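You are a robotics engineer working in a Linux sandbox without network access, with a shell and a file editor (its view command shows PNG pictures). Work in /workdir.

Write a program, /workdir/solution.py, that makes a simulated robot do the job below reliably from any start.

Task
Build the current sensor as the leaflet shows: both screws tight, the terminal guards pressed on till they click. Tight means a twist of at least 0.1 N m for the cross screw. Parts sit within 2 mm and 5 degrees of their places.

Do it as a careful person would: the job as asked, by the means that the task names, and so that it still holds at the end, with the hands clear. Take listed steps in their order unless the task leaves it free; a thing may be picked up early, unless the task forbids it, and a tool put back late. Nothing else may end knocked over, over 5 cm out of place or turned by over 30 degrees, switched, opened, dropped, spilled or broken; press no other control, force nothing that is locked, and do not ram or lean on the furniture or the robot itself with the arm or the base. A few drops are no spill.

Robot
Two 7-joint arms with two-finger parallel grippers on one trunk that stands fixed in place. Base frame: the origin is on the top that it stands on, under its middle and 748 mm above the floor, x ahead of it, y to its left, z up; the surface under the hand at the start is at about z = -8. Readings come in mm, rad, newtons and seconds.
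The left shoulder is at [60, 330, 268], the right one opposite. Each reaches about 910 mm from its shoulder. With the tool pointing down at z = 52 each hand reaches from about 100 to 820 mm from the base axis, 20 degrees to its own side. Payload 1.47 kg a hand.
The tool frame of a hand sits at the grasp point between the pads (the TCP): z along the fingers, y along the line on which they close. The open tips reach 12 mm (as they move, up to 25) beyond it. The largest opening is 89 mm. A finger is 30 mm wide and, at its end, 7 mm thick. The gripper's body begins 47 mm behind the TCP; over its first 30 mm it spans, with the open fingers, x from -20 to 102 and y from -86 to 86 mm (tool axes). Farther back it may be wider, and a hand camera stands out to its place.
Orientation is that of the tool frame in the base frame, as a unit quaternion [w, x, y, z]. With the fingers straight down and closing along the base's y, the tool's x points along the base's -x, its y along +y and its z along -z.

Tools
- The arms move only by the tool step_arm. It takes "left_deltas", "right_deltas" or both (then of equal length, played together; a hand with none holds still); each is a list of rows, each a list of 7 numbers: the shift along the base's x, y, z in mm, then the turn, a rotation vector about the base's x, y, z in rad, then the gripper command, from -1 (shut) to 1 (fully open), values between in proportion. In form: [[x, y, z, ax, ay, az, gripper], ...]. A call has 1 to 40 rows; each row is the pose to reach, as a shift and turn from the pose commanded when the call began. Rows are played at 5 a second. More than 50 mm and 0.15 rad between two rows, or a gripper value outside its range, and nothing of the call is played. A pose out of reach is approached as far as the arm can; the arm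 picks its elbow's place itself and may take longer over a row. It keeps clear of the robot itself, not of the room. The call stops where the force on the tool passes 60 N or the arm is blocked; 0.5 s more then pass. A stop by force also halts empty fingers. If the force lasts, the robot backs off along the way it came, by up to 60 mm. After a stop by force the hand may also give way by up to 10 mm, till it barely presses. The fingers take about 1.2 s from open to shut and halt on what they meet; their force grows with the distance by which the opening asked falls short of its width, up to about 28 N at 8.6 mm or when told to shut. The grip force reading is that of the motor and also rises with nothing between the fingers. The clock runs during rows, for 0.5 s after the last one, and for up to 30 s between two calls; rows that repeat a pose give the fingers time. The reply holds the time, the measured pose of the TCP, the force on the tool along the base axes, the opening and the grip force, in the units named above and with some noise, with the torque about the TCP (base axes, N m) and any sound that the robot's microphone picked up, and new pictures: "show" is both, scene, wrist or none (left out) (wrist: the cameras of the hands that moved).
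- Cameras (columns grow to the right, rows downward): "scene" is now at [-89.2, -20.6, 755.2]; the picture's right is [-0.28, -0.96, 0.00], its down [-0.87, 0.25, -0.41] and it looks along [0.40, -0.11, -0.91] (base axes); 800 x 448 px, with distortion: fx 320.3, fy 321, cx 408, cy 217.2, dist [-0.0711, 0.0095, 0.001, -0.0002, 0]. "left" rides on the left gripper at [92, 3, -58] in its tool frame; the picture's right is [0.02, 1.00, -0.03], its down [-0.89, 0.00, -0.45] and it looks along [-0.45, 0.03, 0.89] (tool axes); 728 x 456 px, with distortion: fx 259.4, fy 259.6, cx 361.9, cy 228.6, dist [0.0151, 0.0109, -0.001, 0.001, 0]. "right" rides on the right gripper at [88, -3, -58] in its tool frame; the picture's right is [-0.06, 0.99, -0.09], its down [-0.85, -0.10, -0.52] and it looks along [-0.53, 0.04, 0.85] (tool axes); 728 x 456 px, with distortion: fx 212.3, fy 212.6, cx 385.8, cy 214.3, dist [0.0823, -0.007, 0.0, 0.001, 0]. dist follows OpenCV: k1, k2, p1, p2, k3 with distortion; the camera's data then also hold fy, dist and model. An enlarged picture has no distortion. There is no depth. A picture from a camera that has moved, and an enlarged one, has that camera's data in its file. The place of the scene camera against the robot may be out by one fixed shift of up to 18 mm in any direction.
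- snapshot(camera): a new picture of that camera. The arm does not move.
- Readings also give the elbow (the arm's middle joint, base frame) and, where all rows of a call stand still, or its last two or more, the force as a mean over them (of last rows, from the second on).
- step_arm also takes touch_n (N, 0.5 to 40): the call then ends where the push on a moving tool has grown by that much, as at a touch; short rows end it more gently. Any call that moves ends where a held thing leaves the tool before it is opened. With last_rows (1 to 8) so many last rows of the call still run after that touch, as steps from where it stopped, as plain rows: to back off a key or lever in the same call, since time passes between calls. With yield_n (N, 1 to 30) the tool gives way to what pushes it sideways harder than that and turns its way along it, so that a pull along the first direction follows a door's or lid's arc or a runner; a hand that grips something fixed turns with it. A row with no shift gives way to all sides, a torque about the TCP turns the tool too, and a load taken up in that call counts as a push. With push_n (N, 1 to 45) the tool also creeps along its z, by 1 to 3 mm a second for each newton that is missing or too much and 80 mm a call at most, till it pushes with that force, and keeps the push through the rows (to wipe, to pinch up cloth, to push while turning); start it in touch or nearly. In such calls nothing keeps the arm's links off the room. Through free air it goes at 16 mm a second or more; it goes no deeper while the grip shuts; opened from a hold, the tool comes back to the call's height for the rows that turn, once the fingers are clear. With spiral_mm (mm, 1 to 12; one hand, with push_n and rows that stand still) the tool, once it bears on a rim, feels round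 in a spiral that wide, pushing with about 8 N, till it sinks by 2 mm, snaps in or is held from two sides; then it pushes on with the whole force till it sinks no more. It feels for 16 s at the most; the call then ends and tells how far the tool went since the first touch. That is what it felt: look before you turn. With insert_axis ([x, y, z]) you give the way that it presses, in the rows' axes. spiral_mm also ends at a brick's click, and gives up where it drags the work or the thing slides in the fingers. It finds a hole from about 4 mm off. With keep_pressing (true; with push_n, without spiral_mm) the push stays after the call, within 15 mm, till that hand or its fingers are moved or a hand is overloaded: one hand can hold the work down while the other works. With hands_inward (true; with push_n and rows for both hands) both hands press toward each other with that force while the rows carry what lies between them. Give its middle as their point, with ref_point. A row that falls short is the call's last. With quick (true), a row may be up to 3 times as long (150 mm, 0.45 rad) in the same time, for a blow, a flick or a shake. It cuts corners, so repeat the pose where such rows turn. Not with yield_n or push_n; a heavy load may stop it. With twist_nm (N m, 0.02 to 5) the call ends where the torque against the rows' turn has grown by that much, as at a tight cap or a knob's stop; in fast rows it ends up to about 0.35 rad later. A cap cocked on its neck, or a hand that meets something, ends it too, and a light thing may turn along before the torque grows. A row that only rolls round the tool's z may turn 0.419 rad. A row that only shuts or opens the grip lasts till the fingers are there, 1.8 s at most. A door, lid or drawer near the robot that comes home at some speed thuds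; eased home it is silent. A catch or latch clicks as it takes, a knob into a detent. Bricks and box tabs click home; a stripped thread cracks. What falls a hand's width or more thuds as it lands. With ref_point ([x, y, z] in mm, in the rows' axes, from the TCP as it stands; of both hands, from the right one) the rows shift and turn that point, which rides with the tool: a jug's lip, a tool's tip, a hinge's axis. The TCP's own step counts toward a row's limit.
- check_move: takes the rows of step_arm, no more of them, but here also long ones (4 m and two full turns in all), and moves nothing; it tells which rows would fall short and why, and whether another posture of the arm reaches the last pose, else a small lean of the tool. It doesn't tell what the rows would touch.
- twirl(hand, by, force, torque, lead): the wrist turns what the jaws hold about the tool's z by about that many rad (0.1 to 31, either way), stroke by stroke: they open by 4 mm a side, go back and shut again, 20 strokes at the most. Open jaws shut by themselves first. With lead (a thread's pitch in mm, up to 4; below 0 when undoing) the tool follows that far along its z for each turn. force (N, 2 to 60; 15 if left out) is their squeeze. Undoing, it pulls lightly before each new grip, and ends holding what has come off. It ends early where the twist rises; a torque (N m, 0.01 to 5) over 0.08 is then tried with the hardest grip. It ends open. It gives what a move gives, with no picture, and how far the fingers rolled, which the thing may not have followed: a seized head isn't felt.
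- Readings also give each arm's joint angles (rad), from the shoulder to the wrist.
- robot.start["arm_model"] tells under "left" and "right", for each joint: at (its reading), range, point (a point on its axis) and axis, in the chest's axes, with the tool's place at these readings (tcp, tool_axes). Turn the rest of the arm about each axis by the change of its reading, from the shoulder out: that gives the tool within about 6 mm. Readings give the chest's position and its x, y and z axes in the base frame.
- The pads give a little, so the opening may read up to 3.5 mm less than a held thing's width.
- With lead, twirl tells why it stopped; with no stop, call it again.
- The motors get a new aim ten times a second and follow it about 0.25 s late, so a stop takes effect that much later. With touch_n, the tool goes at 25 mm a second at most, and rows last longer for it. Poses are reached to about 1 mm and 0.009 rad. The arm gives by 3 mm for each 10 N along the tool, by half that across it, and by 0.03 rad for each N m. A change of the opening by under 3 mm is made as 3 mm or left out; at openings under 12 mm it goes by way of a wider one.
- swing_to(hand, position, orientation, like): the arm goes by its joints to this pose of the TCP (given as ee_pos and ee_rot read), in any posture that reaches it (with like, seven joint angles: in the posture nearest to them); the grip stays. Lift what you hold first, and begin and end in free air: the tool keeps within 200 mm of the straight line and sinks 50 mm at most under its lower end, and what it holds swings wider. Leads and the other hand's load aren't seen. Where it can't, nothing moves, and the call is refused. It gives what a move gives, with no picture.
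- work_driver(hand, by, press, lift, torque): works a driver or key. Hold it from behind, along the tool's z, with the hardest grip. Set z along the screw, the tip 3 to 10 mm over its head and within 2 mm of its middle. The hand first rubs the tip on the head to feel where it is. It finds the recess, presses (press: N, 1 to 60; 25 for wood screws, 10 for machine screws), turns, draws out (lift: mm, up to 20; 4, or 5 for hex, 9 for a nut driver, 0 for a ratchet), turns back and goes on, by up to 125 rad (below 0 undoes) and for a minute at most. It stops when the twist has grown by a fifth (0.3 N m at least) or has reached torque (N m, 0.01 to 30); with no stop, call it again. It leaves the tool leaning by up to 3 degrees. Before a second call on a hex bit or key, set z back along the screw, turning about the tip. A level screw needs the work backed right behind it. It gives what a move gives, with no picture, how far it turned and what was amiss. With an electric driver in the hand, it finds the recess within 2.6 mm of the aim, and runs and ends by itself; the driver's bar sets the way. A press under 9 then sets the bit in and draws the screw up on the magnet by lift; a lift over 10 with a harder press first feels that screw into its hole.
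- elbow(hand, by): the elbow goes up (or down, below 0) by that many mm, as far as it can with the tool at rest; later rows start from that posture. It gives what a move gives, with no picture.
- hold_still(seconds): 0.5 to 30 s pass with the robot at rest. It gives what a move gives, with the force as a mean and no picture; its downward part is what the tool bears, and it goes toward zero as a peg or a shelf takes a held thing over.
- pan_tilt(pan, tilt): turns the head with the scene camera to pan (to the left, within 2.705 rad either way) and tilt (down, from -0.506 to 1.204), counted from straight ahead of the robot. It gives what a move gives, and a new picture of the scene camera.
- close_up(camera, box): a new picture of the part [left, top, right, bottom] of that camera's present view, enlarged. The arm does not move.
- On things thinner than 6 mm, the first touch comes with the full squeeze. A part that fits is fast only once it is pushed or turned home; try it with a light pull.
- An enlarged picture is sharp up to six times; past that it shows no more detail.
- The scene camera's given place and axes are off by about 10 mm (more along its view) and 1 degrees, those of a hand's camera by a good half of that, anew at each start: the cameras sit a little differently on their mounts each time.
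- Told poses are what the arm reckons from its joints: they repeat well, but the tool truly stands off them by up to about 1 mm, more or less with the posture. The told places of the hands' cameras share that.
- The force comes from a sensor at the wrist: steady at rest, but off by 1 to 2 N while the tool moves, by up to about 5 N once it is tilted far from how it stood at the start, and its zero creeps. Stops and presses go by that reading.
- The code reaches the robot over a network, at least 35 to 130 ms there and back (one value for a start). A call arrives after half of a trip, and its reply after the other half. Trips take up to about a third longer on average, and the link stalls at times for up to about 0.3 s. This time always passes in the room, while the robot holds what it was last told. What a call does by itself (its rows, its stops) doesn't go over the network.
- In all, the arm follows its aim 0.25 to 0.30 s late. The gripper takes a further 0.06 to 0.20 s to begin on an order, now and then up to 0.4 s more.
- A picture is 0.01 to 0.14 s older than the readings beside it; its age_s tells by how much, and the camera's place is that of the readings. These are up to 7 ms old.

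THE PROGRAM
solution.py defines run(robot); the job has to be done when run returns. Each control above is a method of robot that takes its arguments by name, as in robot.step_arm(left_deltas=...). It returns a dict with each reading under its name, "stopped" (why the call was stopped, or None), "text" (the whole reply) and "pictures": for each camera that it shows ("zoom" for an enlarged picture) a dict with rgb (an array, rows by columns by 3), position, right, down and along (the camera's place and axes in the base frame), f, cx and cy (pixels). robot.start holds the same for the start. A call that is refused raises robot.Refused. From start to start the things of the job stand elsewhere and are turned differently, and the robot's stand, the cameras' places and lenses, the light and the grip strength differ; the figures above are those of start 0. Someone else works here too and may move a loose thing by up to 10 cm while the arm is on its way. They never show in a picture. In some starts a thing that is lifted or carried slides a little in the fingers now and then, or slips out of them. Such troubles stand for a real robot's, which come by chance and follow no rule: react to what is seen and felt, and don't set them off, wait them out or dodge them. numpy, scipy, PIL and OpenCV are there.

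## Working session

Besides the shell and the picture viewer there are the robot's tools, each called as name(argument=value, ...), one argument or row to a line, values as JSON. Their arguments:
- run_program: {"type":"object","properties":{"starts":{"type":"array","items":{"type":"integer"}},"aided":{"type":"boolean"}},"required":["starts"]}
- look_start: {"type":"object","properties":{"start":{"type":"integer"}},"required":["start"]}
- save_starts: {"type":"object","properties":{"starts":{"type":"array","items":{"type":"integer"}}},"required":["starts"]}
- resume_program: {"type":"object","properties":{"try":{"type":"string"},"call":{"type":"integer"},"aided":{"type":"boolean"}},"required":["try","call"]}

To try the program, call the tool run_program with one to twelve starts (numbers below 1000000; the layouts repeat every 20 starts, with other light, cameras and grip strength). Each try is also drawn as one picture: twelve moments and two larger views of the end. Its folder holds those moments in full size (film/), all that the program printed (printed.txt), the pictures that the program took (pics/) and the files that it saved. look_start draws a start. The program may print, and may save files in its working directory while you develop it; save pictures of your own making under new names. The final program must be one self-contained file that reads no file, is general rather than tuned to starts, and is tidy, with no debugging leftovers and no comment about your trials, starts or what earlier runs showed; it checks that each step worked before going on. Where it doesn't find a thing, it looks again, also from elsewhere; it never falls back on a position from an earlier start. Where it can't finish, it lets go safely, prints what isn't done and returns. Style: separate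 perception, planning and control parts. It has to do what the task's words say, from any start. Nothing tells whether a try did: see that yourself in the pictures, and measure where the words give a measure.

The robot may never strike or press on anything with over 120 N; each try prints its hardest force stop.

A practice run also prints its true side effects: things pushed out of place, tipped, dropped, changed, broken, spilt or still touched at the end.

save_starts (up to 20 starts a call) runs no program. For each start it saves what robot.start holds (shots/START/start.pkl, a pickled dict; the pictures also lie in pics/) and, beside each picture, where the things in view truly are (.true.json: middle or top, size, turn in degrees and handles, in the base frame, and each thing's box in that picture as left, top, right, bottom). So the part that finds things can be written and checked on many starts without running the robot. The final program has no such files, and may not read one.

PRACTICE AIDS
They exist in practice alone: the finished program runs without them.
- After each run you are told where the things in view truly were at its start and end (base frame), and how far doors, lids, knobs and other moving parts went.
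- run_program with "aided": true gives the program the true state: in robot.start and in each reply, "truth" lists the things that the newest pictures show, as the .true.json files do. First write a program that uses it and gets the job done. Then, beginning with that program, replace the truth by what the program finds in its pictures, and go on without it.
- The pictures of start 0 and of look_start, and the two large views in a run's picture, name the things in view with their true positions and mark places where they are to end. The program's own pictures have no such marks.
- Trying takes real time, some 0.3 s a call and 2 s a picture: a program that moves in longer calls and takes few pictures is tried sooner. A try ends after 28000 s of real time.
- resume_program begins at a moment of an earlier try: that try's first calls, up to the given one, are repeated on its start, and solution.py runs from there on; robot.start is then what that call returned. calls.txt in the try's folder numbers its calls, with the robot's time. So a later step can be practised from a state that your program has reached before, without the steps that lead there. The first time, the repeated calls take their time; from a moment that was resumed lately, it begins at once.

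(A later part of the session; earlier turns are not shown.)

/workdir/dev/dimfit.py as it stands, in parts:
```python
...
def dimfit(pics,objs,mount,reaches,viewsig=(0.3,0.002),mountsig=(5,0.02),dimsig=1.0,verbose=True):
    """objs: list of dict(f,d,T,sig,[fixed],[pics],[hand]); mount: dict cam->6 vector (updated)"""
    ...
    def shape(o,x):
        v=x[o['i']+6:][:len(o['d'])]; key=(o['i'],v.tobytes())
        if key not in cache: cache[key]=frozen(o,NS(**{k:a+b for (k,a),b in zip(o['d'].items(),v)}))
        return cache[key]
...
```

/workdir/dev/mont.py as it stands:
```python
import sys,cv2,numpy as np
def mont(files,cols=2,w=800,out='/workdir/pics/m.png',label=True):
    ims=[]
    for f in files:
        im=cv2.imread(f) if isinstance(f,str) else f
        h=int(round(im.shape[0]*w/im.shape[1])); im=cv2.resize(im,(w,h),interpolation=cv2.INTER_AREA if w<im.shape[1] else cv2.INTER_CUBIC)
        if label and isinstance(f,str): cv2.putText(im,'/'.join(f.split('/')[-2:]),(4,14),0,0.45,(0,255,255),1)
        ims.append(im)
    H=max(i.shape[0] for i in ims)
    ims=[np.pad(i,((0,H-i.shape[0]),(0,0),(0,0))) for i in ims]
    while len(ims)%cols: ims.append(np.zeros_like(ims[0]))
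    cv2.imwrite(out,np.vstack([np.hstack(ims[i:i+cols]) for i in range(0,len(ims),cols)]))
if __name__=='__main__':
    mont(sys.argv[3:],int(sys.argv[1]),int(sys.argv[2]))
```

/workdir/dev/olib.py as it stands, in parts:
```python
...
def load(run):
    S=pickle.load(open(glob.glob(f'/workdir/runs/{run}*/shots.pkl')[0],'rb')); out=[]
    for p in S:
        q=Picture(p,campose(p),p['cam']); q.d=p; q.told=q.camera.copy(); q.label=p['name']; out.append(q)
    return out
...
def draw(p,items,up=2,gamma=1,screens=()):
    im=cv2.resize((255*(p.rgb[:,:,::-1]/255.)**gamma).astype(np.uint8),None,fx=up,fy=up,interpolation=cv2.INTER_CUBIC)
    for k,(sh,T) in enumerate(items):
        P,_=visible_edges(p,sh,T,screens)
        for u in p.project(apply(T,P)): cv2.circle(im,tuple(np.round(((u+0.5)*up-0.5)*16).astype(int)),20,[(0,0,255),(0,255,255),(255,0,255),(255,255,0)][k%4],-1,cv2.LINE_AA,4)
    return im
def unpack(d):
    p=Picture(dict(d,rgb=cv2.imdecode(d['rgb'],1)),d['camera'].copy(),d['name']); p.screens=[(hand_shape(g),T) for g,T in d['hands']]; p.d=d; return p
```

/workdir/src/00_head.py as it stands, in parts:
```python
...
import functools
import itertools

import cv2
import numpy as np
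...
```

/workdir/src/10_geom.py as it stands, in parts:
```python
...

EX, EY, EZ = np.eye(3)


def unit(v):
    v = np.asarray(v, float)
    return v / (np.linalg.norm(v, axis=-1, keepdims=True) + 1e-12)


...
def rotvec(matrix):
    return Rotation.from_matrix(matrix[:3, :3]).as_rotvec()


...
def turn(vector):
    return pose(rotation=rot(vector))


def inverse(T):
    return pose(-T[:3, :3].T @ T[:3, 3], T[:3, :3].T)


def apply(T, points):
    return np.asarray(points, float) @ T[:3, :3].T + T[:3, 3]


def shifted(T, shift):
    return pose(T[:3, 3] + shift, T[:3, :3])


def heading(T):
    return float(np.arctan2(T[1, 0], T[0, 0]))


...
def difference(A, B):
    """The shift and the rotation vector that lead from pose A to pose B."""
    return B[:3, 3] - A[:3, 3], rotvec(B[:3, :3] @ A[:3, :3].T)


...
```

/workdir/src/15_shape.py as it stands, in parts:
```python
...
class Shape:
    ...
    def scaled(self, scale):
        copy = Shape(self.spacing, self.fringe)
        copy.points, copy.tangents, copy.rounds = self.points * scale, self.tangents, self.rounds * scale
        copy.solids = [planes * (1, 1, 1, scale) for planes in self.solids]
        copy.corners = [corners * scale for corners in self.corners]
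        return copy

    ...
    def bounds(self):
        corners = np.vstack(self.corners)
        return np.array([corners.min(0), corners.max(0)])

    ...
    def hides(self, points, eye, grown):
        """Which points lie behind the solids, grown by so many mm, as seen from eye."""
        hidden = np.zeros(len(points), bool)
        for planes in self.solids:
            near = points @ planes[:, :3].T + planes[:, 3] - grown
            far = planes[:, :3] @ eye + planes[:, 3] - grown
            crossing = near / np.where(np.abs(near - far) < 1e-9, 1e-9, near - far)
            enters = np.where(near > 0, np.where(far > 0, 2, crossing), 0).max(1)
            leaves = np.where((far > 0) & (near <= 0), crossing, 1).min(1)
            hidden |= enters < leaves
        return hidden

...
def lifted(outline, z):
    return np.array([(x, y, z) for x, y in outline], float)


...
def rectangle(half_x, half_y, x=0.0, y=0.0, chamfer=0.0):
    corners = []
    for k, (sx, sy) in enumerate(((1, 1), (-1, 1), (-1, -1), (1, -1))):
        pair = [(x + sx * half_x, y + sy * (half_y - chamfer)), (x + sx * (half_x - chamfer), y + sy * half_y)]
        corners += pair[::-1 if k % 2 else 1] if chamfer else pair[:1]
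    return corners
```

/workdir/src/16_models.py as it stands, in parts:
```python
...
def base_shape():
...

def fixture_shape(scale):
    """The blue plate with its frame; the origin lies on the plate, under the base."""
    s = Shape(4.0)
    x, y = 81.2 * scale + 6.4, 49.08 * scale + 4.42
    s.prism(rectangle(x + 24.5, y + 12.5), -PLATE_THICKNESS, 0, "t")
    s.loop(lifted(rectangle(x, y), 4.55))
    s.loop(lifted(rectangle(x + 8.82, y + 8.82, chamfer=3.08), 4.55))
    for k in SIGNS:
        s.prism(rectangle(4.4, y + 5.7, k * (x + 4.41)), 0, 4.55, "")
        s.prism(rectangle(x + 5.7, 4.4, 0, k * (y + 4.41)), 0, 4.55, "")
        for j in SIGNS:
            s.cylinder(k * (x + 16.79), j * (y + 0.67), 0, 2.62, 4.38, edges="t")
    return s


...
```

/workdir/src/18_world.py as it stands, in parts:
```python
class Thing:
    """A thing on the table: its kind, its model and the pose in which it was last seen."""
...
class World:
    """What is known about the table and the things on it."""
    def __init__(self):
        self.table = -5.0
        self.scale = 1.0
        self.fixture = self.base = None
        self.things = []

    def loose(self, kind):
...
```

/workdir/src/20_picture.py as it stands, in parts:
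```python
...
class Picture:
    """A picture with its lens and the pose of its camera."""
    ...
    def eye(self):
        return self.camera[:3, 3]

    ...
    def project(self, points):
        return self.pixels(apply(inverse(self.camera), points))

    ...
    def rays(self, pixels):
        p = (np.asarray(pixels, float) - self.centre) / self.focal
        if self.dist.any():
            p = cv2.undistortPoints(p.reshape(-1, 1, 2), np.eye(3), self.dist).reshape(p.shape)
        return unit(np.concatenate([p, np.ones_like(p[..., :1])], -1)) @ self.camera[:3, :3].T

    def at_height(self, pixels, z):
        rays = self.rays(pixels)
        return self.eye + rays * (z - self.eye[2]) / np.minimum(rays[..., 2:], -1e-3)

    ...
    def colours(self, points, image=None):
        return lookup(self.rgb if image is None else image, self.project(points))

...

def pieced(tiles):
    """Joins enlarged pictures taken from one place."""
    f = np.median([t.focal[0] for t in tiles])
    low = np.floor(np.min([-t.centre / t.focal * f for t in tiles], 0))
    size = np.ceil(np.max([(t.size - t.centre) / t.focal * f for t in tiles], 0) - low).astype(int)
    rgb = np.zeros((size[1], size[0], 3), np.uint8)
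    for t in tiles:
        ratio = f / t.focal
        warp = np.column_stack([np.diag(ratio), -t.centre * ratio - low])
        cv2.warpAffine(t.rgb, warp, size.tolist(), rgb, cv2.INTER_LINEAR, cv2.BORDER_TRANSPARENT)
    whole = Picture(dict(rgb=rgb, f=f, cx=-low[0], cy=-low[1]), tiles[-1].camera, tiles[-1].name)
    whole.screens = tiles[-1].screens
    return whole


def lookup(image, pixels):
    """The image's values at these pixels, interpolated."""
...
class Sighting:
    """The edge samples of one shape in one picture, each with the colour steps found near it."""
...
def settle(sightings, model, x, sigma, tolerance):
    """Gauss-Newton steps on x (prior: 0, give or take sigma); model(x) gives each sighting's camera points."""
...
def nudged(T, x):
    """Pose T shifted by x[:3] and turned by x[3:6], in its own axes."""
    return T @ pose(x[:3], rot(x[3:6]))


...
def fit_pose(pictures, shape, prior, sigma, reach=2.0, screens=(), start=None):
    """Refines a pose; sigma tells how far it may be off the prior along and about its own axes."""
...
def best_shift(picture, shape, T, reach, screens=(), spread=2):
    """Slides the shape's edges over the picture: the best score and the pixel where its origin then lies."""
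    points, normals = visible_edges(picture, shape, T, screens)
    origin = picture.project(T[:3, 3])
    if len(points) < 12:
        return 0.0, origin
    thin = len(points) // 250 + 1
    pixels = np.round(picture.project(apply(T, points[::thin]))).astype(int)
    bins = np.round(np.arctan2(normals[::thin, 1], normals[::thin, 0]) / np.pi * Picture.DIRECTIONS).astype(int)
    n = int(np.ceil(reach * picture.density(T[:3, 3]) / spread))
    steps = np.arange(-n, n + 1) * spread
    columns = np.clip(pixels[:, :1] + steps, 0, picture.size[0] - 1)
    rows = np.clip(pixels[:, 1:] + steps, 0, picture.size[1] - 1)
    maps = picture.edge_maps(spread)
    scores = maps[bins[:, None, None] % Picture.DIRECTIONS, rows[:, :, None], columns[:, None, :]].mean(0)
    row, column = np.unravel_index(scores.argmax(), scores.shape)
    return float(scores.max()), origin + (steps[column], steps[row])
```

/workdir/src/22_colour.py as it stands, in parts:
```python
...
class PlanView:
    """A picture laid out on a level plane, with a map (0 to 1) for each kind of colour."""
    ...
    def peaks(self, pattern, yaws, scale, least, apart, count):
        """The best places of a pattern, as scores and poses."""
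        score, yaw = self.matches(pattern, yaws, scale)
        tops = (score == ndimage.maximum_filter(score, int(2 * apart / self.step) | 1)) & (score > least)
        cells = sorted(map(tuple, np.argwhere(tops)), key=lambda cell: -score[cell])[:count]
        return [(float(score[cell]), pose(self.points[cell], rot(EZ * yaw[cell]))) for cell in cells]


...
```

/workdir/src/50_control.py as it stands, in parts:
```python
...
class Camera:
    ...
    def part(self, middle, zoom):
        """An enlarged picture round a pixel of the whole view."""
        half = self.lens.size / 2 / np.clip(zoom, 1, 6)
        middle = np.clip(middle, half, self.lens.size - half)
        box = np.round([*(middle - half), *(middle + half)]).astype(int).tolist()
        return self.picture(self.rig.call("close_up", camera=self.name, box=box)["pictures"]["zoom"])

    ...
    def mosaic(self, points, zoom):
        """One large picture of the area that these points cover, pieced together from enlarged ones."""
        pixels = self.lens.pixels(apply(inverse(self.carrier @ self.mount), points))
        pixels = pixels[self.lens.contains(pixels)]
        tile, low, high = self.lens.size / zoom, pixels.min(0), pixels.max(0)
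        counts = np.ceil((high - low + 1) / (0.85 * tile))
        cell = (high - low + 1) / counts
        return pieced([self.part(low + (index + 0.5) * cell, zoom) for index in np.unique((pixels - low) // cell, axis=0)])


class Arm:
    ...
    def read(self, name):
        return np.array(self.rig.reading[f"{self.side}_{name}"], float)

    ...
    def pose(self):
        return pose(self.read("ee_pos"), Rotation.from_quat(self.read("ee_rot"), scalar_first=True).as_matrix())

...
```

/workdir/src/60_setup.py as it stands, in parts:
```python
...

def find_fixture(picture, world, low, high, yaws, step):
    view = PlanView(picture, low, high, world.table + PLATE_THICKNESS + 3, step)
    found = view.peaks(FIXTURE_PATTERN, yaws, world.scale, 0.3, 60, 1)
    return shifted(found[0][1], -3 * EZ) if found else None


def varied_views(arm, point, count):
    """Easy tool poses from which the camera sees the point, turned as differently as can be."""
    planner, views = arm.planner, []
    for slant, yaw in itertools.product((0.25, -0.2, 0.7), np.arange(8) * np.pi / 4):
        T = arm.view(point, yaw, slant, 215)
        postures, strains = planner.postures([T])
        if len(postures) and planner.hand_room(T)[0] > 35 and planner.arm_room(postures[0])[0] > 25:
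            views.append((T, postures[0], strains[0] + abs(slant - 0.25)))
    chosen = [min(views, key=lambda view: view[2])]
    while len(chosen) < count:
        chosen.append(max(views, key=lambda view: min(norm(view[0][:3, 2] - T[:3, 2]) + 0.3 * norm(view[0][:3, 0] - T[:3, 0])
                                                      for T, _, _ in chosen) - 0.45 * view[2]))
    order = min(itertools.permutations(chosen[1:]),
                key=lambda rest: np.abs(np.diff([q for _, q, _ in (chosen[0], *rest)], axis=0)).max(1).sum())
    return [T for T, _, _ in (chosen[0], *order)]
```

View /workdir/pics/m.png

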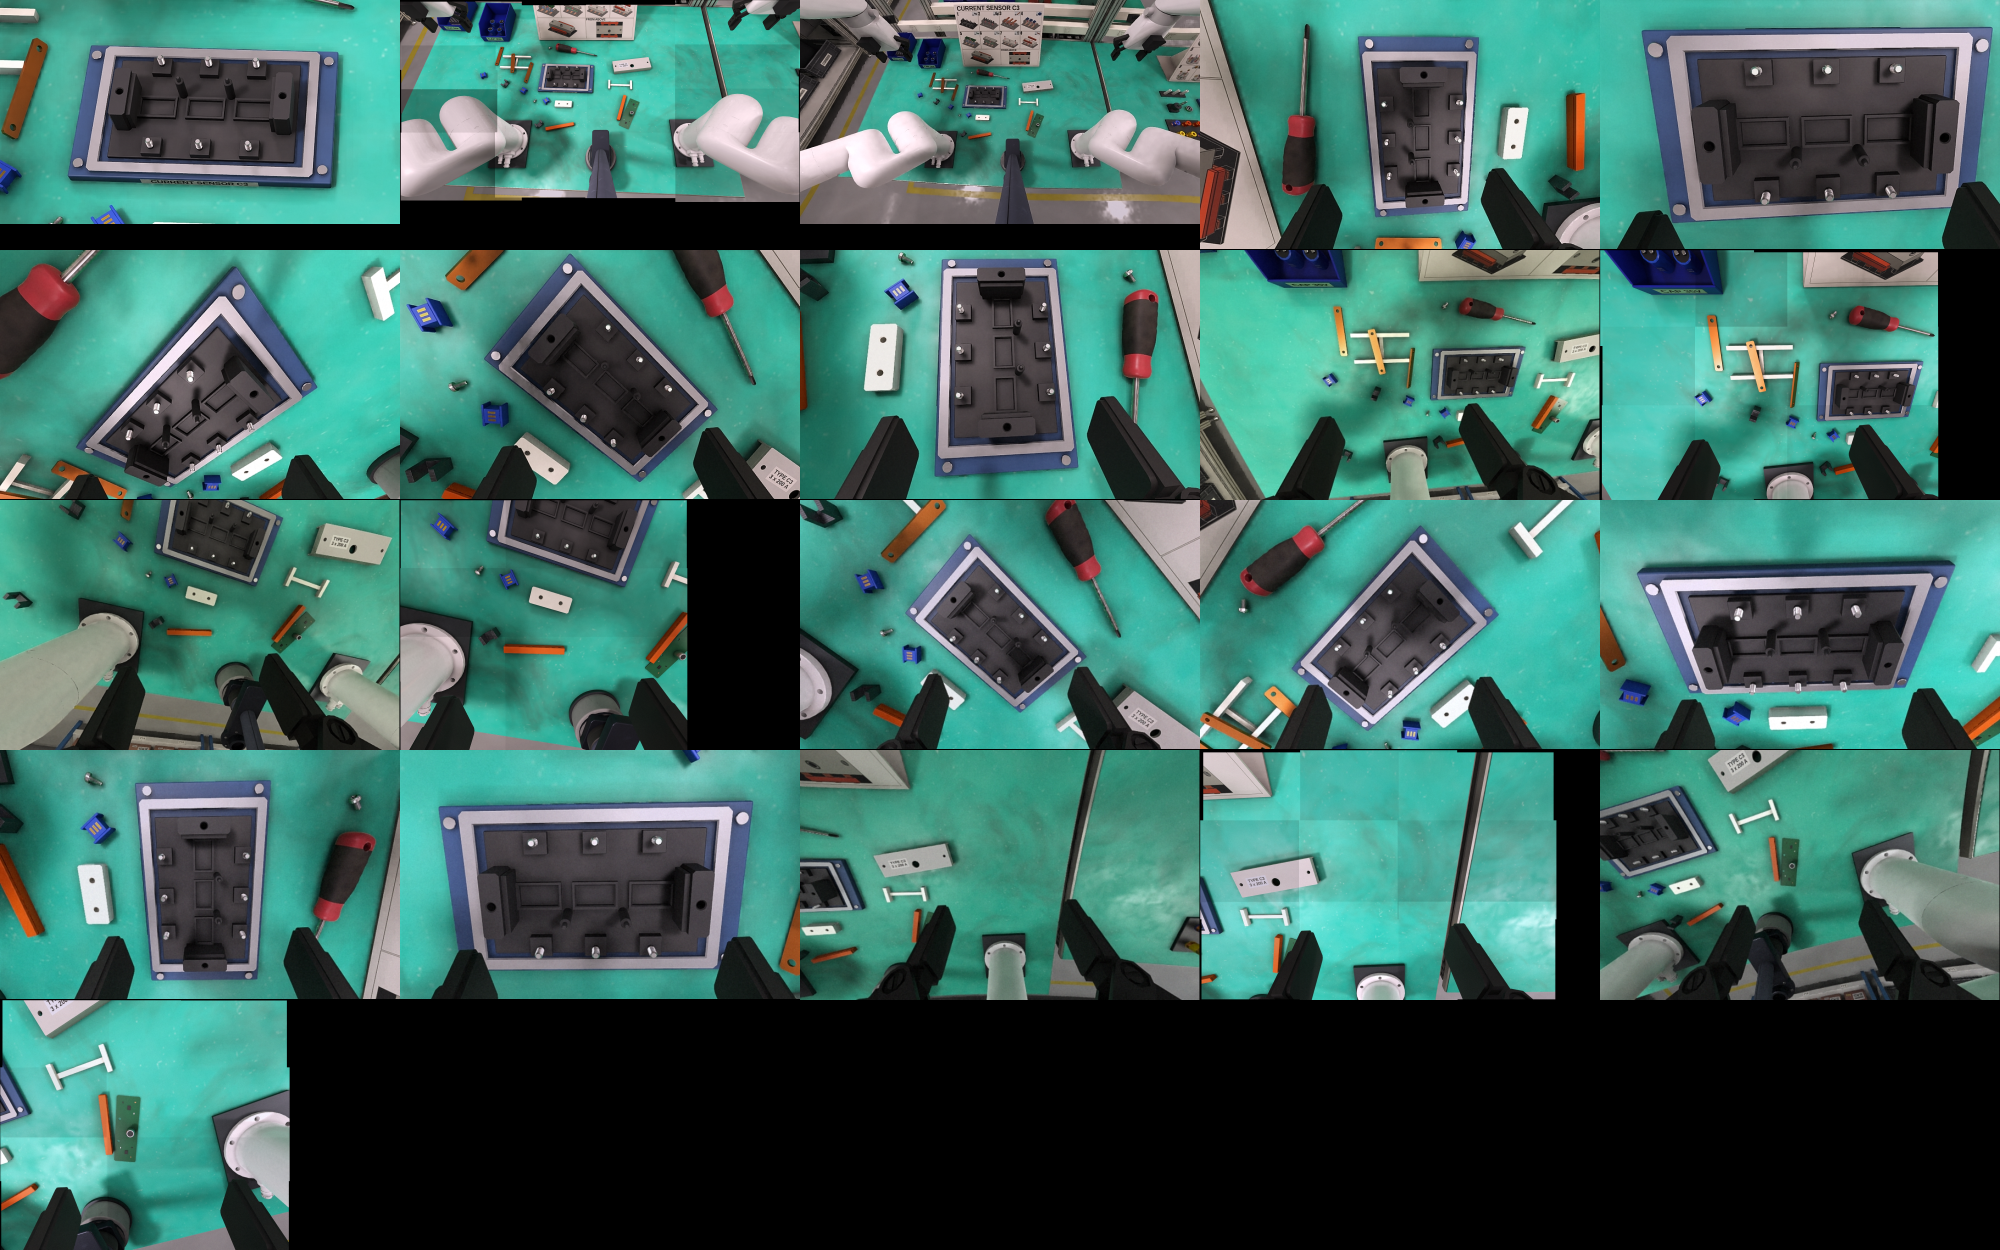

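```bash
cd /workdir && sed -n 1,159p dev/dimfit.py | grep -v "^$" | awk 'NR<=22 || NR>=98' | cut -c1-240; cat dev/t4.py | cut -c1-240
```

```text
from types import SimpleNamespace as NS
PM=(-1,1)
_of=Shape._fractions
def frozen(o,d):
    rec=o.setdefault('counts',[]); k=[0]
    def fr(self,l,least=1):
        if k[0]>=len(rec): rec.append(_of(self,l,least))
        k[0]+=1; return rec[k[0]-1]
    Shape._fractions=fr
    try: return o['f'](d)
    finally: Shape._fractions=_of
def m_base(d):
    s=Shape(2.5)
    s.prism(rectangle(d.hx,d.hy),0,d.t,'t')
    for k in (-1,0,1):
        x=k*d.pitch
        s.loop(lifted(rectangle(d.pox,d.poy,x),d.rim)); s.loop(lifted(rectangle(d.pix,d.piy,x),d.rim2))
        for y in (-d.sy,d.sy):
            s.prism(rectangle(d.ped,d.pedy,x,np.sign(y)*d.pedc),d.t,d.pedz,'ts')
            s.cylinder(x,y,d.pedz,d.sz-1,d.sr,edges='s'); s.circle(x,y,d.sz,d.sr2)
    for k in PM:
        s.cylinder(k*d.px,d.py,d.t,d.pz,d.pr); s.cylinder(k*d.px,d.py,d.pz,d.pz2-1.5,d.pr2,edges='s'); s.circle(k*d.px,d.py,d.pz2,1.0)
    return s
d_bar=dict(hx=7.6,hy=50,c=2,h=3.8,y=41.65,r=3.1)
def m_block(d):
    s=Shape(1.0)
    for k in PM: s.prism(rectangle(d.hx,(d.hy-d.iy)/2,0,k*(d.hy+d.iy)/2),d.z0,d.h)
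    s.prism(rectangle(d.bx,d.iy),0,d.bh,'tb')
    for k in (-1,0,1): s.loop(lifted(rectangle(d.px,d.py,k*d.pp),d.bh))
    return s
d_block=dict(hx=12.2,hy=10.3,iy=7.9,h=13.7,z0=0,bx=8,bh=13.2,px=1.2,py=3.8,pp=4.2)
def m_board(d):
    s=Shape(2); s.prism(rectangle(d.hx,d.hy,chamfer=d.c),0,d.h,'t')
    for k in PM: s.circle(k*d.px,d.py,d.h,d.r); s.prism(rectangle(d.qx,d.qy,k*d.cx,d.cy),d.h,d.ch,'t')
    s.cylinder(0,d.y,d.h,d.z-1,d.R,edges='s'); s.circle(0,d.y,d.z,d.R1); s.circle(0,d.y,d.z,d.R2)
    return s
d_board=dict(hx=62.3,hy=20.7,c=2,h=1.9,px=21.28,py=14.19,r=2.2,qx=3.8,qy=2.8,cx=42.5,cy=-2,ch=2.9,y=-6.6,z=19,R=7,R1=6.2,R2=5)
def m_hood(d):
    s=Shape(2.5); s.prism(rectangle(d.hx,d.hy),d.h-2.8,d.h,'t')
    for k in PM:
        s.circle(k*d.x,0,d.h,d.r); s.prism(rectangle(d.hx,1.4,0,k*(d.hy-1.4)),0,d.h,''); s.line((-d.hx,k*d.hy,0),(d.hx,k*d.hy,0))
        for j in PM: s.line((j*d.hx,k*d.hy,0),(j*d.hx,k*d.hy,d.h))
    s.circle(0,d.y,d.h,d.R); return s
d_hood=dict(hx=80.7,hy=26.5,h=21.8,x=70.1,r=3.1,y=-6.6,R=7.8)
def m_guard(d):
    s=Shape(1.5); s.prism(rectangle(d.hx,d.hy),0,d.h); return s
d_guard=dict(hx=54.6,hy=6.6,h=13.2)
def m_holder(d):
    s=Shape(1.5); s.prism(rectangle(d.hx,d.hy,chamfer=d.c),0,d.h,'tb')
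    for k in PM: s.circle(k*d.x,0,d.h-0.7,d.r)
    return s
d_holder=dict(hx=33,hy=13,c=2,h=15,x=17,r=3.2)
def m_rack(d):
    s=Shape(2.5)
    for k in PM: s.prism(rectangle(d.w,d.hy,k*d.x),0,d.h)
    s.prism(rectangle(d.x-d.w,d.sw),0,d.sh,'tb'); return s
def start(pics,f,d,T,mount,yaws=(0,),reach=8):
    for p in pics: p.camera=nudged(p.told,mount[p.name])
    sh=f(NS(**d)); best=None
    for y in yaws:
        T1=T@turn(EZ*np.radians(y)); sc,u=best_shift(pics[0],sh,T1,reach,spread=4)
        if best is None or sc>best[0]: best=(sc,pose(pics[0].at_height(u,T[2,3]),T1[:3,:3]))
    return best[1]
def m_screw(d):
    s=Shape(0.6)
    s.cylinder(0,0,0,d.h-1,d.R,edges='sb'); s.cylinder(0,0,d.h-1,d.h,d.R,d.R2,edges='t'); s.cylinder(0,0,-d.l+1,0,d.r,edges='s'); s.cylinder(0,0,-d.l,-d.l+1,d.r2,d.r,edges='b')
    return s
d_screw=dict(h=4,R=5,R2=3.8,l=11,r=2.7,r2=1.8)
def tipz(g): return -30+np.sqrt(55**2-(g/2-9)**2)
def m_fingers(g):
    def fingers(d):
        s=Shape(1.5); z=tipz(g)
        for k in PM:
            for (y0,y1,hx,zt,c,z0) in ((d.y0,d.y1,d.px,d.pz,d.pc,-38),(d.y1,d.y2,d.hx,0,d.c,-40),(d.y2,d.y3,d.bx,d.bz,6,-40)):
                arc=[(hx-c+c*np.cos(a),zt-c+c*np.sin(a)) for a in np.linspace(0,np.pi/2,4)]
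                o=[(hx,z0)]+arc+[(-x,q) for x,q in arc[::-1]]+[(-hx,z0)]
                A=[[(x,k*(g/2+y),z+q) for x,q in o] for y in (y0,y1)]
                s.solid(A[0]+A[1])
                for L in ((A[0],) if y0==d.y0 else (A[1],)):
                    for a,b in zip(L,L[1:]): s.line(a,b)
        return s
    return fingers
d_fing=dict(y0=0,y1=2,y2=6,y3=12,px=15,pz=-1,pc=3.5,hx=16,c=4.5,bx=8,bz=-8)
exec(open('/workdir/dev/olib.py').read()); exec(open('/workdir/dev/dimfit.py').read())
P=load('004'); Q=load('005'); D=np.radians
mount,fd,bd,FT,BT=pickle.load(open('dev/cal14b.pkl','rb'))
for k in 't rim pedz sz pz tz lz'.split(): bd[k]+=0.9
bd.update(pedy=8.1,pedc=40.4,rim2=6.7,pix=14.3,piy=7.8,pz2=33.4); BT=shifted(BT,-EZ*0.9)
F=dict(f=m_fix,d=fd,T=FT,sig=[5,5,5,.001,.001,.05]); B=dict(f=m_base,d=bd,T=BT,sig=[5,5,5,.001,.001,.05],fixed=['t'])
dimfit(P[:8]+Q[:14],[F,B],mount,[1,0.6,0.6,0.5],viewsig=(0.4,0.002),dimsig=0.5)
pickle.dump((mount,F['d'],B['d'],F['T'],B['T']),open('dev/cal14c.pkl','wb'))
ims=[]
Z=-1.25
for f,d,pics,pos,yaw,free in [(m_core,d_core,P[8:12],(196,63,Z),-153,0),(m_block,d_block,P[12:16],(235,199,Z),12,0),(m_bar,d_bar,P[16:19],(337,253,Z),-89,0),(m_board,d_board,P[20:24],(328,-287,6.5),-45,1),(m_hood,d_hood,P[24:28],(457,-255,Z
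    T=pose(pos,rot(EZ*D(yaw)))
    if free==2: T=start(pics,f,d,T,mount,(-6,-3,0,3,6),25)
    if free==1:
        for p in pics: p.camera=nudged(p.told,mount[p.name])
        T=max((fit_pose(pics,f(NS(**d)),T,[3,3,3,.2,.2,.05],4,start=T@turn([a,b,0])) for a in (-.07,0,.07) for b in (-.1,.1)),key=lambda f:f.support).pose
    o=dict(f=f,d=d,T=T,sig=[3,3,0.5,.002,.002,.03] if free!=1 else [3,3,3,.1,.1,.1],fixed=['h'] if free==1 else [])
    dimfit(pics,[o],dict(mount),[2,1.5,1],dimsig=0,verbose=False,mountsig=(0,0),viewsig=(0.15,0.001))
    dimfit(pics,[o],dict(mount),([5,4,3,2,2] if free==2 else [])+[1.2,1,0.6,0.6,0.5],viewsig=(0.15,0.001),dimsig=0.7 if free!=2 else 3,mountsig=(0,0))
    ims.append(draw(pics[1],[(o['shape'],o['T'])],1))
mont(ims,3,560)
```

```bash
cd /workdir && python3 - <<'E'
p='/workdir/src/60_setup.py'; s=open(p).read()
i=s.index('def find_fixture'); j=s.index('def varied_views'); s=s[:i]+s[j:]; open(p,'w').write(s)
E
cat > src/24_calibrate.py <<'E'
def find_fixture(picture, world, low, high, yaws, step):
    view = PlanView(picture, low, high, world.table + PLATE_THICKNESS + 3, step)
    found = view.peaks(FIXTURE_PATTERN, yaws, world.scale, 0.3, 60, 1)
    return shifted(found[0][1], -3 * EZ) if found else None


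def apparent_fixture(picture, world):
    """The pose that the fixture seems to have in a picture whose camera is off its told pose."""
    middle, yaw = world.fixture.pose[:2, 3], heading(world.fixture.pose)
    T = find_fixture(picture, world, middle - 180, middle + 180, yaw + np.linspace(-0.12, 0.12, 7), 2)
    if T is None:
        return None
    for spread, reach, stride in ((6, 9, 0.025), (2, 3, 0.008)):
        options = []
        for farther, spin in itertools.product(np.arange(-4, 5) * stride, np.arange(-2, 3) * stride):
            moved = pose(T[:3, 3] + farther * (T[:3, 3] - picture.eye), rot(EZ * spin) @ T[:3, :3])
            options.append(best_shift(picture, world.fixture.shape, moved, reach, [(world.base.shape, moved)], spread))
        T = max(options, key=lambda option: option[0])[1]
    return T


def rough_camera_error(pictures, seeming, world):
    """The camera's error, the fixture's pose and a factor on its size that explain how it seemed to stand."""
    corners = lifted(rectangle(*world.fixture.shape.bounds[1, :2]), 3)
    pixels = [p.project(apply(T, corners)) for p, T in zip(pictures, seeming)]
    sigma = np.array([6, 6, 6, 0.012, 0.012, 0.012, 30, 30, 10, 0.001, 0.001, 0.1, 0.03])

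    def misfit(x):
        points = apply(nudged(world.fixture.pose, x[6:]), corners * (1 + x[12]))
        return np.concatenate([x / sigma] + [(p.pixels(apply(inverse(nudged(p.camera, x)), points)) - u).ravel() / 2
                                             for p, u in zip(pictures, pixels)])

    x = least_squares(misfit, np.zeros(13), x_scale=sigma, loss="soft_l1").x
    return nudged(np.eye(4), x), nudged(world.fixture.pose, x[6:]), 1 + x[12]


def refine_camera_error(pictures, things, reach):
    """Fits the things' edges in all pictures; moves cameras and things, and gives the camera's shift and a size factor."""
    pairs = list(itertools.product(range(len(pictures)), range(len(things))))
    sightings = [Sighting(pictures[i], *things[k].screen, reach, [t.screen for t in things if t is not things[k]])
                 for i, k in pairs]
    sigma = np.concatenate([[0.02], np.repeat([5, 0.01], 3), np.tile([5, 5, 5, 0.003, 0.003, 0.05], len(things)),
                            np.tile(np.repeat([0.15, 0.0006], 3), len(pictures))])

    def model(x):
        error, *nudges = x[1:].reshape(-1, 6)
        return [apply(inverse(nudged(nudged(pictures[i].camera, error), nudges[len(things) + i]))
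                      @ nudged(things[k].pose, nudges[k]), s.points * (1 + x[0])) for (i, k), s in zip(pairs, sightings)]

    x, _ = settle(sightings, model, np.zeros(len(sigma)), sigma, reach / 3)
    for picture in pictures:
        picture.camera = nudged(picture.camera, x[1:])
    for k, thing in enumerate(things):
        thing.pose = nudged(thing.pose, x[7 + 6 * k:])
    return nudged(np.eye(4), x[1:]), 1 + x[0]


def find_base(pictures, world):
    """The base's pose in the fixture, either way round."""
    fits = []
    for way_round in (0, np.pi):
        options = [best_shift(p, world.base.shape, world.fixture.pose @ turn(EZ * (way_round + spin)), 7)
                   for p in pictures[:2] for spin in np.linspace(-0.05, 0.05, 11)]
        T = max(options, key=lambda option: option[0])[1]
        fits.append(fit_pose(pictures, world.base.shape, T, (2, 2, 0.3, 0, 0, 0.02), 1.0, [world.fixture.screen]))
    return max(fits, key=lambda fit: fit.support)


def calibrate(pictures, world):
    """Finds a hand camera's error, the size of the parts and the poses of fixture and base; None if it can't."""
    seeming = [apparent_fixture(p, world) for p in pictures]
    pictures, seeming = [p for p, T in zip(pictures, seeming) if T is not None], [T for T in seeming if T is not None]
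    if len(pictures) < 3:
        return None
    error, world.fixture.pose, factor = rough_camera_error(pictures, seeming, world)
    world.resize(world.scale * factor)
    for picture in pictures:
        picture.camera = picture.camera @ error
    for things, reaches in (([world.fixture], (3, 2, 1.2, 0.8)), ([world.fixture, world.base], (1.0, 0.6, 0.6))):
        for reach in reaches:
            shift, factor = refine_camera_error(pictures, things, reach)
            error = error @ shift
            world.resize(world.scale * factor)
        fit = find_base(pictures, world)
        world.base.pose = fit.pose
    world.table = fit.pose[2, 3] - PLATE_THICKNESS
    log('calibrated', fit.support, world.scale, error[:3, 3], rotvec(error) * 1e3, fit.pose[:3, 3], fit.pose[2, :2] * 1e3, np.degrees(heading(fit.pose)), (inverse(world.fixture.pose) @ fit.pose)[:3, 3])  # DEV
    return error if fit.support > 0.3 else None
E
python3 - <<'E'
p='/workdir/src/18_world.py'; s=open(p).read()
s=s.replace("""        self.fixture = self.base = None
        self.things = []
""","""        self.fixture, self.base = Thing(None, fixture_shape(1.0), np.eye(4)), Thing(None, base_shape(), np.eye(4))
        self.things = [self.fixture, self.base]

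    def resize(self, scale):
        self.fixture.shape, self.base.shape = fixture_shape(scale), self.base.shape.scaled(scale / self.scale)
        self.scale = scale
"""); open(p,'w').write(s)
p='/workdir/src/20_picture.py'; s=open(p).read()
s=s.replace('the best score and the pixel where its origin then lies."""','the best score and the pose, at the same height, that gives it."""')
s=s.replace("        return 0.0, origin\n","        return 0.0, T\n")
s=s.replace("    return float(scores.max()), origin + (steps[column], steps[row])","    return float(scores.max()), pose(picture.at_height(origin + (steps[column], steps[row]), T[2, 3]), T[:3, :3])")
s=s.replace('''def pieced(tiles):
    """Joins enlarged pictures taken from one place."""''','''def pieced(tiles, whole):
    """Joins enlarged pictures taken from one place, each as bright as it is in the whole view."""''')
s=s.replace('''        cv2.warpAffine(t.rgb, warp, size.tolist(), rgb, cv2.INTER_LINEAR, cv2.BORDER_TRANSPARENT)
    whole = Picture(dict(rgb=rgb, f=f, cx=-low[0], cy=-low[1]), tiles[-1].camera, tiles[-1].name)
    whole.screens = tiles[-1].screens
    return whole''','''        probes = np.array(list(itertools.product(np.linspace(0.05, 0.95, 20), repeat=2))) * t.size
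        gain = np.median((whole.colours(t.eye + 1e3 * t.rays(probes)) + 1.0) / (lookup(t.rgb, probes) + 1.0), 0)
        evened = np.clip(t.rgb * gain.astype(np.float32), 1, 255).astype(np.uint8)
        cv2.warpAffine(evened, warp, size.tolist(), rgb, cv2.INTER_LINEAR, cv2.BORDER_TRANSPARENT)
    joined = Picture(dict(rgb=rgb, f=f, cx=-low[0], cy=-low[1]), whole.camera, whole.name)
    joined.screens = whole.screens
    return joined''')
open(p,'w').write(s)
p='/workdir/src/50_control.py'; s=open(p).read()
s=s.replace("        return pieced([self.part(low + (index + 0.5) * cell, zoom) for index in np.unique((pixels - low) // cell, axis=0)])","        tiles = [self.part(low + (index + 0.5) * cell, zoom) for index in np.unique((pixels - low) // cell, axis=0)]\n        return pieced(tiles, self.whole())"); open(p,'w').write(s)
E
echo "log=print" >> dev/olib.py
cat > dev/t10.py <<'E'
exec(open('/workdir/dev/olib.py').read()); exec(open('/workdir/dev/dimfit.py').read())
for run in sys.argv[1:]:
    S=[unpack(d) for d in pickle.load(open(f'runs/{run}/survey.pkl','rb'))]
    w=World(); w.fixture.pose=find_fixture(S[2],w,(100,-550),(700,550),np.radians(np.arange(-180,0,4)),3)
    for side in ('left','right'):
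        P=[p for p in S if p.d['label']=='cal' and p.name==side]; t=time.time()
        for p in P: p.told=p.camera.copy()
        E=calibrate(P,w); print(time.time()-t)
    _,fd,bd,_,_=pickle.load(open('dev/cal14c.pkl','rb'))
    if run==sys.argv[1]: print({k:round(float(v),2) for k,v in fd.items()})
    bd={k:v*w.scale for k,v in bd.items()}; b0=dict(bd)
    fd={k:v*w.scale if v>30 else v for k,v in fd.items()}
    F=dict(f=m_fix,d=fd,T=w.fixture.pose,sig=[5,5,5,.001,.001,.05]); B=dict(f=m_base,d=bd,T=w.base.pose,sig=[5,5,5,.001,.001,.05],fixed=['t'])
    dimfit(P,[F,B],{'right':np.concatenate(difference(np.eye(4),E)),'left':np.zeros(6)},[2,1.5,1,0.6,0.6,0.5],viewsig=(0.2,0.001),dimsig=0.5)
    print('diff',{k:round(float(B['d'][k]-b0[k]),2) for k in b0})
E
python3 dev/t10.py 007_start16 007_start2
```

```text
calibrated 0.2518349756468465 1.0156705135255928 [-5.14 -2.94 26.  ] [ -3.57   2.31 -39.87] [350.12 -40.22   1.83] [-0.57  5.09] -90.81922080572468 [ 1.94 -1.57 -0.18]
3.856827735900879
calibrated 0.24218549655337504 1.0211652552526873 [-6.25  4.23 10.42] [ 3.04 25.17  6.65] [356.02 -33.75  14.89] [ 5.88 -8.77] 87.4183167486182 [-0.86  4.49  0.08]
4.066607475280762
{'hx': 112.1, 'hy': 65.99, 't': 8.69, 'ox': 96.42, 'oy': 62.31, 'c': 3.08, 'ix': 87.6, 'iy': 53.5, 'h': 4.69, 'px': 104.39, 'py': 54.17, 'pz': 2.77, 'pr': 4.38}Traceback (most recent call last):
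  File "/workdir/dev/t10.py", line 14, in <module>
    dimfit(P,[F,B],{'right':np.concatenate(difference(np.eye(4),E)),'left':np.zeros(6)},[2,1.5,1,0.6,0.6,0.5],viewsig=(0.2,0.001),dimsig=0.5)
                                           ~~~~~~~~~~^^^^^^^^^^^^^
  File "/workdir/src/10_geom.py", line 63, in difference
    return B[:3, 3] - A[:3, 3], rotvec(B[:3, :3] @ A[:3, :3].T)
           ~^^^^^^^
TypeError: 'NoneType' object is not subscriptable
```

```bash
cd /workdir && cat > dev/t11.py <<'E'
exec(open('/workdir/dev/olib.py').read())
ims=[]
for run in sys.argv[1:]:
    S=[unpack(d) for d in pickle.load(open(f'runs/{run}/survey.pkl','rb'))]
    w=World(); w.fixture.pose=find_fixture(S[2],w,(100,-550),(700,550),np.radians(np.arange(-180,0,4)),3)
    P=[p for p in S if p.d['label']=='cal'][:3]
    for p in P:
        T=apparent_fixture(p,w); print(T[:3,3],np.degrees(heading(T))); ims.append(draw(p,[(w.fixture.shape,T)],1))
mont(ims,3,640)
E
python3 dev/t11.py 007_start16 007_start2
```

```text
[352.39 -47.11  31.8 ] -95.78152144786344
[349.09 -48.59  32.07] -95.78152144786344
[356.42 -32.53  31.79] -95.78152144786344
[326.84 127.89  31.91] -95.78152144786344
[316.28 139.29  31.82] -95.78152144786344
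[339.25 119.57  26.14] -95.78152144786344
```

View /workdir/pics/m.png

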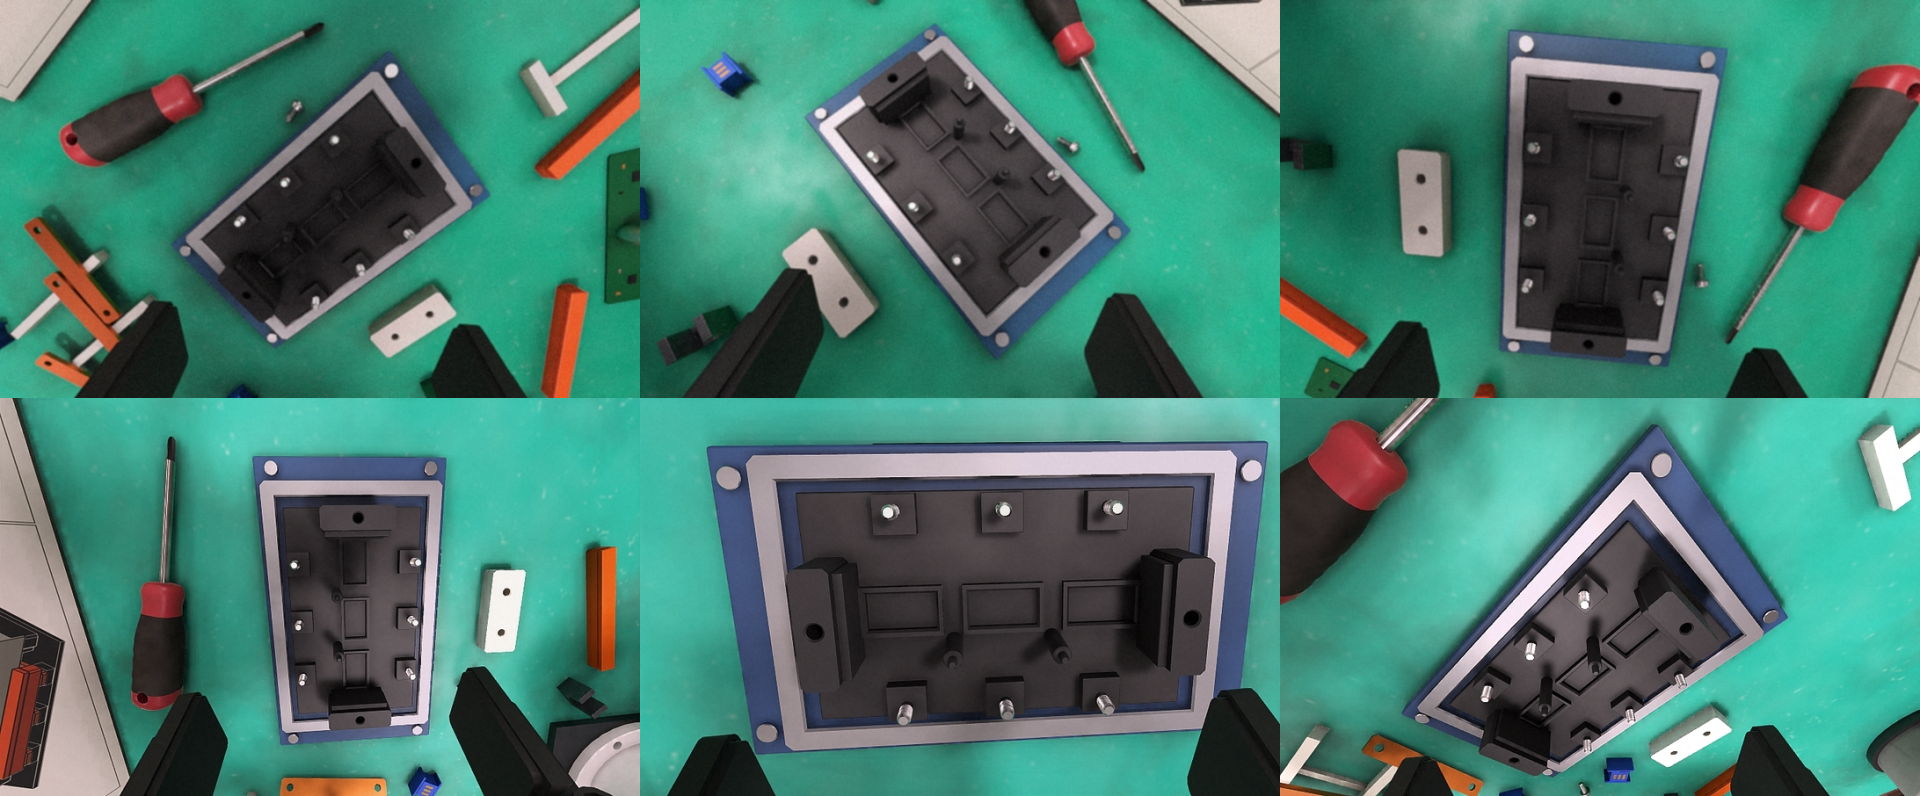

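```bash
cd /workdir && cat > dev/ed.py <<'E'
import glob
def sub(name,*pairs):
    p=glob.glob(f'/workdir/src/{name}*')[0] if '/' not in name else name; s=open(p).read()
    for a,b in zip(pairs[::2],pairs[1::2]):
        assert s.count(a)==1,(s.count(a),a); s=s.replace(a,b)
    open(p,'w').write(s)
def cut(name,a,b,new=''):
    p=glob.glob(f'/workdir/src/{name}*')[0] if '/' not in name else name; s=open(p).read()
    i=s.index(a); j=s.index(b,i+1) if b else len(s); open(p,'w').write(s[:i]+new+s[j:])
E
cd dev; python3 - <<'E'
from ed import *
sub('15',"""            near = points @ planes[:, :3].T + planes[:, 3] - grown
            far = planes[:, :3] @ eye + planes[:, 3] - grown
""","""            far = planes[:, :3] @ eye + planes[:, 3] - grown
            if far.max() < 0:
                continue
            near = points @ planes[:, :3].T + planes[:, 3] - grown
""")
sub('16',"def fixture_shape(scale):","def fixture_shape():","81.2 * scale + 6.4, 49.08 * scale + 4.42","87.6, 53.5")
sub('18',"fixture_shape(1.0)","fixture_shape()","        self.fixture.shape, self.base.shape = fixture_shape(scale), self.base.shape.scaled(scale / self.scale)\n","        self.base.shape = self.base.shape.scaled(scale / self.scale)\n")
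cut('24','def rough_camera_error','def refine_camera_error','''def rough_camera_error(pictures, seeming, world):
    """The camera's error and the fixture's pose that explain how the fixture seemed to stand."""
    corners = lifted(rectangle(*world.fixture.shape.bounds[1, :2]), 3)
    pixels = [p.project(apply(T, corners)) for p, T in zip(pictures, seeming)]
    sigma = np.array([6, 6, 6, 0.012, 0.012, 0.012, 30, 30, 10, 0.001, 0.001, 0.1])

    def misfit(x):
        points = apply(nudged(world.fixture.pose, x[6:]), corners)
        return np.concatenate([x / sigma] + [(p.pixels(apply(inverse(nudged(p.camera, x)), points)) - u).ravel() / 2
                                             for p, u in zip(pictures, pixels)])

    x = least_squares(misfit, np.zeros(12), x_scale=sigma, loss="soft_l1").x
    return nudged(np.eye(4), x), nudged(world.fixture.pose, x[6:])


''')
sub('24',"s.points * (1 + x[0]))","s.points * (1 + k * x[0]))","""    error, world.fixture.pose, factor = rough_camera_error(pictures, seeming, world)
    world.resize(world.scale * factor)
""","""    error, world.fixture.pose = rough_camera_error(pictures, seeming, world)
""")
cut('24','def find_base','def calibrate','''def find_base(pictures, world):
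    """Finds the base in the fixture, either way round, and its size."""
    options = []
    for factor, spin in itertools.product(np.linspace(0.94, 1.08, 15) / world.scale, np.linspace(-0.045, 0.045, 7)):
        shape, T = world.base.shape.scaled(factor), world.fixture.pose @ turn(EZ * spin)
        shifts = [best_shift(p, shape, T, 7) for p in pictures[:3]]
        options.append((sum(score for score, _ in shifts), factor, max(shifts, key=first)[1]))
    _, factor, T = max(options, key=first)
    world.resize(world.scale * factor)
    return max((fit_pose(pictures, world.base.shape, T @ turn(EZ * way_round), (2, 2, 0.3, 0, 0, 0.02), 1.0,
                         [world.fixture.screen]) for way_round in (0, np.pi)), key=lambda fit: fit.support).pose


''')
cut('24','    for things, reaches in','    log(','''    for reach in (3, 2, 1.2, 0.8):
        error = error @ refine_camera_error(pictures, [world.fixture], reach)[0]
    world.base.pose = find_base(pictures, world)
    for reach in (1.0, 0.6, 0.6):
        shift, factor = refine_camera_error(pictures, [world.fixture, world.base], reach)
        error = error @ shift
        world.resize(world.scale * factor)
    world.table = world.fixture.pose[2, 3] - PLATE_THICKNESS
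    fit = fit_pose(pictures, *world.base.screen, (1, 1, 0.3, 0, 0, 0.01), 0.6, [world.fixture.screen])
''')
sub('24',"key=lambda option: option[0]","key=first")
sub('10',"def unit(v):","first = operator.itemgetter(0)\n\n\ndef unit(v):","EX, EY, EZ = np.eye(3)\n\n\n","EX, EY, EZ = np.eye(3)\n")
sub('00',"import itertools\n","import itertools\nimport operator\n")
sub('/workdir/dev/t10.py',"    fd={k:v*w.scale if v>30 else v for k,v in fd.items()}\n","")
E
cd ..; python3 dev/t10.py 007_start16 007_start2
```

```text
calibrated 0.6237488037158011 1.050949343997346 [-4.67 -1.82  4.88] [ 1.83 -3.88 -5.36] [351.65 -38.15   1.15] [-1.33 -2.68] -90.86189362198155 [-0.04  0.06  0.2 ]
7.006730079650879
calibrated 0.6643418943137563 1.0509313378703478 [-0.66 -0.16 -6.61] [ -1.36  -2.23 -13.9 ] [352.2  -38.14  -0.35] [-1.14  1.92] -90.99573598200223 [-0.05  0.09  0.05]
7.161205768585205
{'hx': 112.1, 'hy': 65.99, 't': 8.69, 'ox': 96.42, 'oy': 62.31, 'c': 3.08, 'ix': 87.6, 'iy': 53.5, 'h': 4.69, 'px': 104.39, 'py': 54.17, 'pz': 2.77, 'pr': 4.38}Traceback (most recent call last):
  File "/workdir/dev/t10.py", line 13, in <module>
    dimfit(P,[F,B],{'right':np.concatenate(difference(np.eye(4),E)),'left':np.zeros(6)},[2,1.5,1,0.6,0.6,0.5],viewsig=(0.2,0.001),dimsig=0.5)
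    ~~~~~~^^^^^^^^^^^^^^^^^^^^^^^^^^^^^^^^^^^^^^^^^^^^^^^^^^^^^^^^^^^^^^^^^^^^^^^^^^^^^^^^^^^^^^^^^^^^^^^^^^^^^^^^^^^^^^^^^^^^^^^^^^^^^^^^^^^
  File "<string>", line 65, in dimfit
  File "<string>", line 52, in cam
  File "<string>", line 48, in tool
KeyError: 'tools'
```

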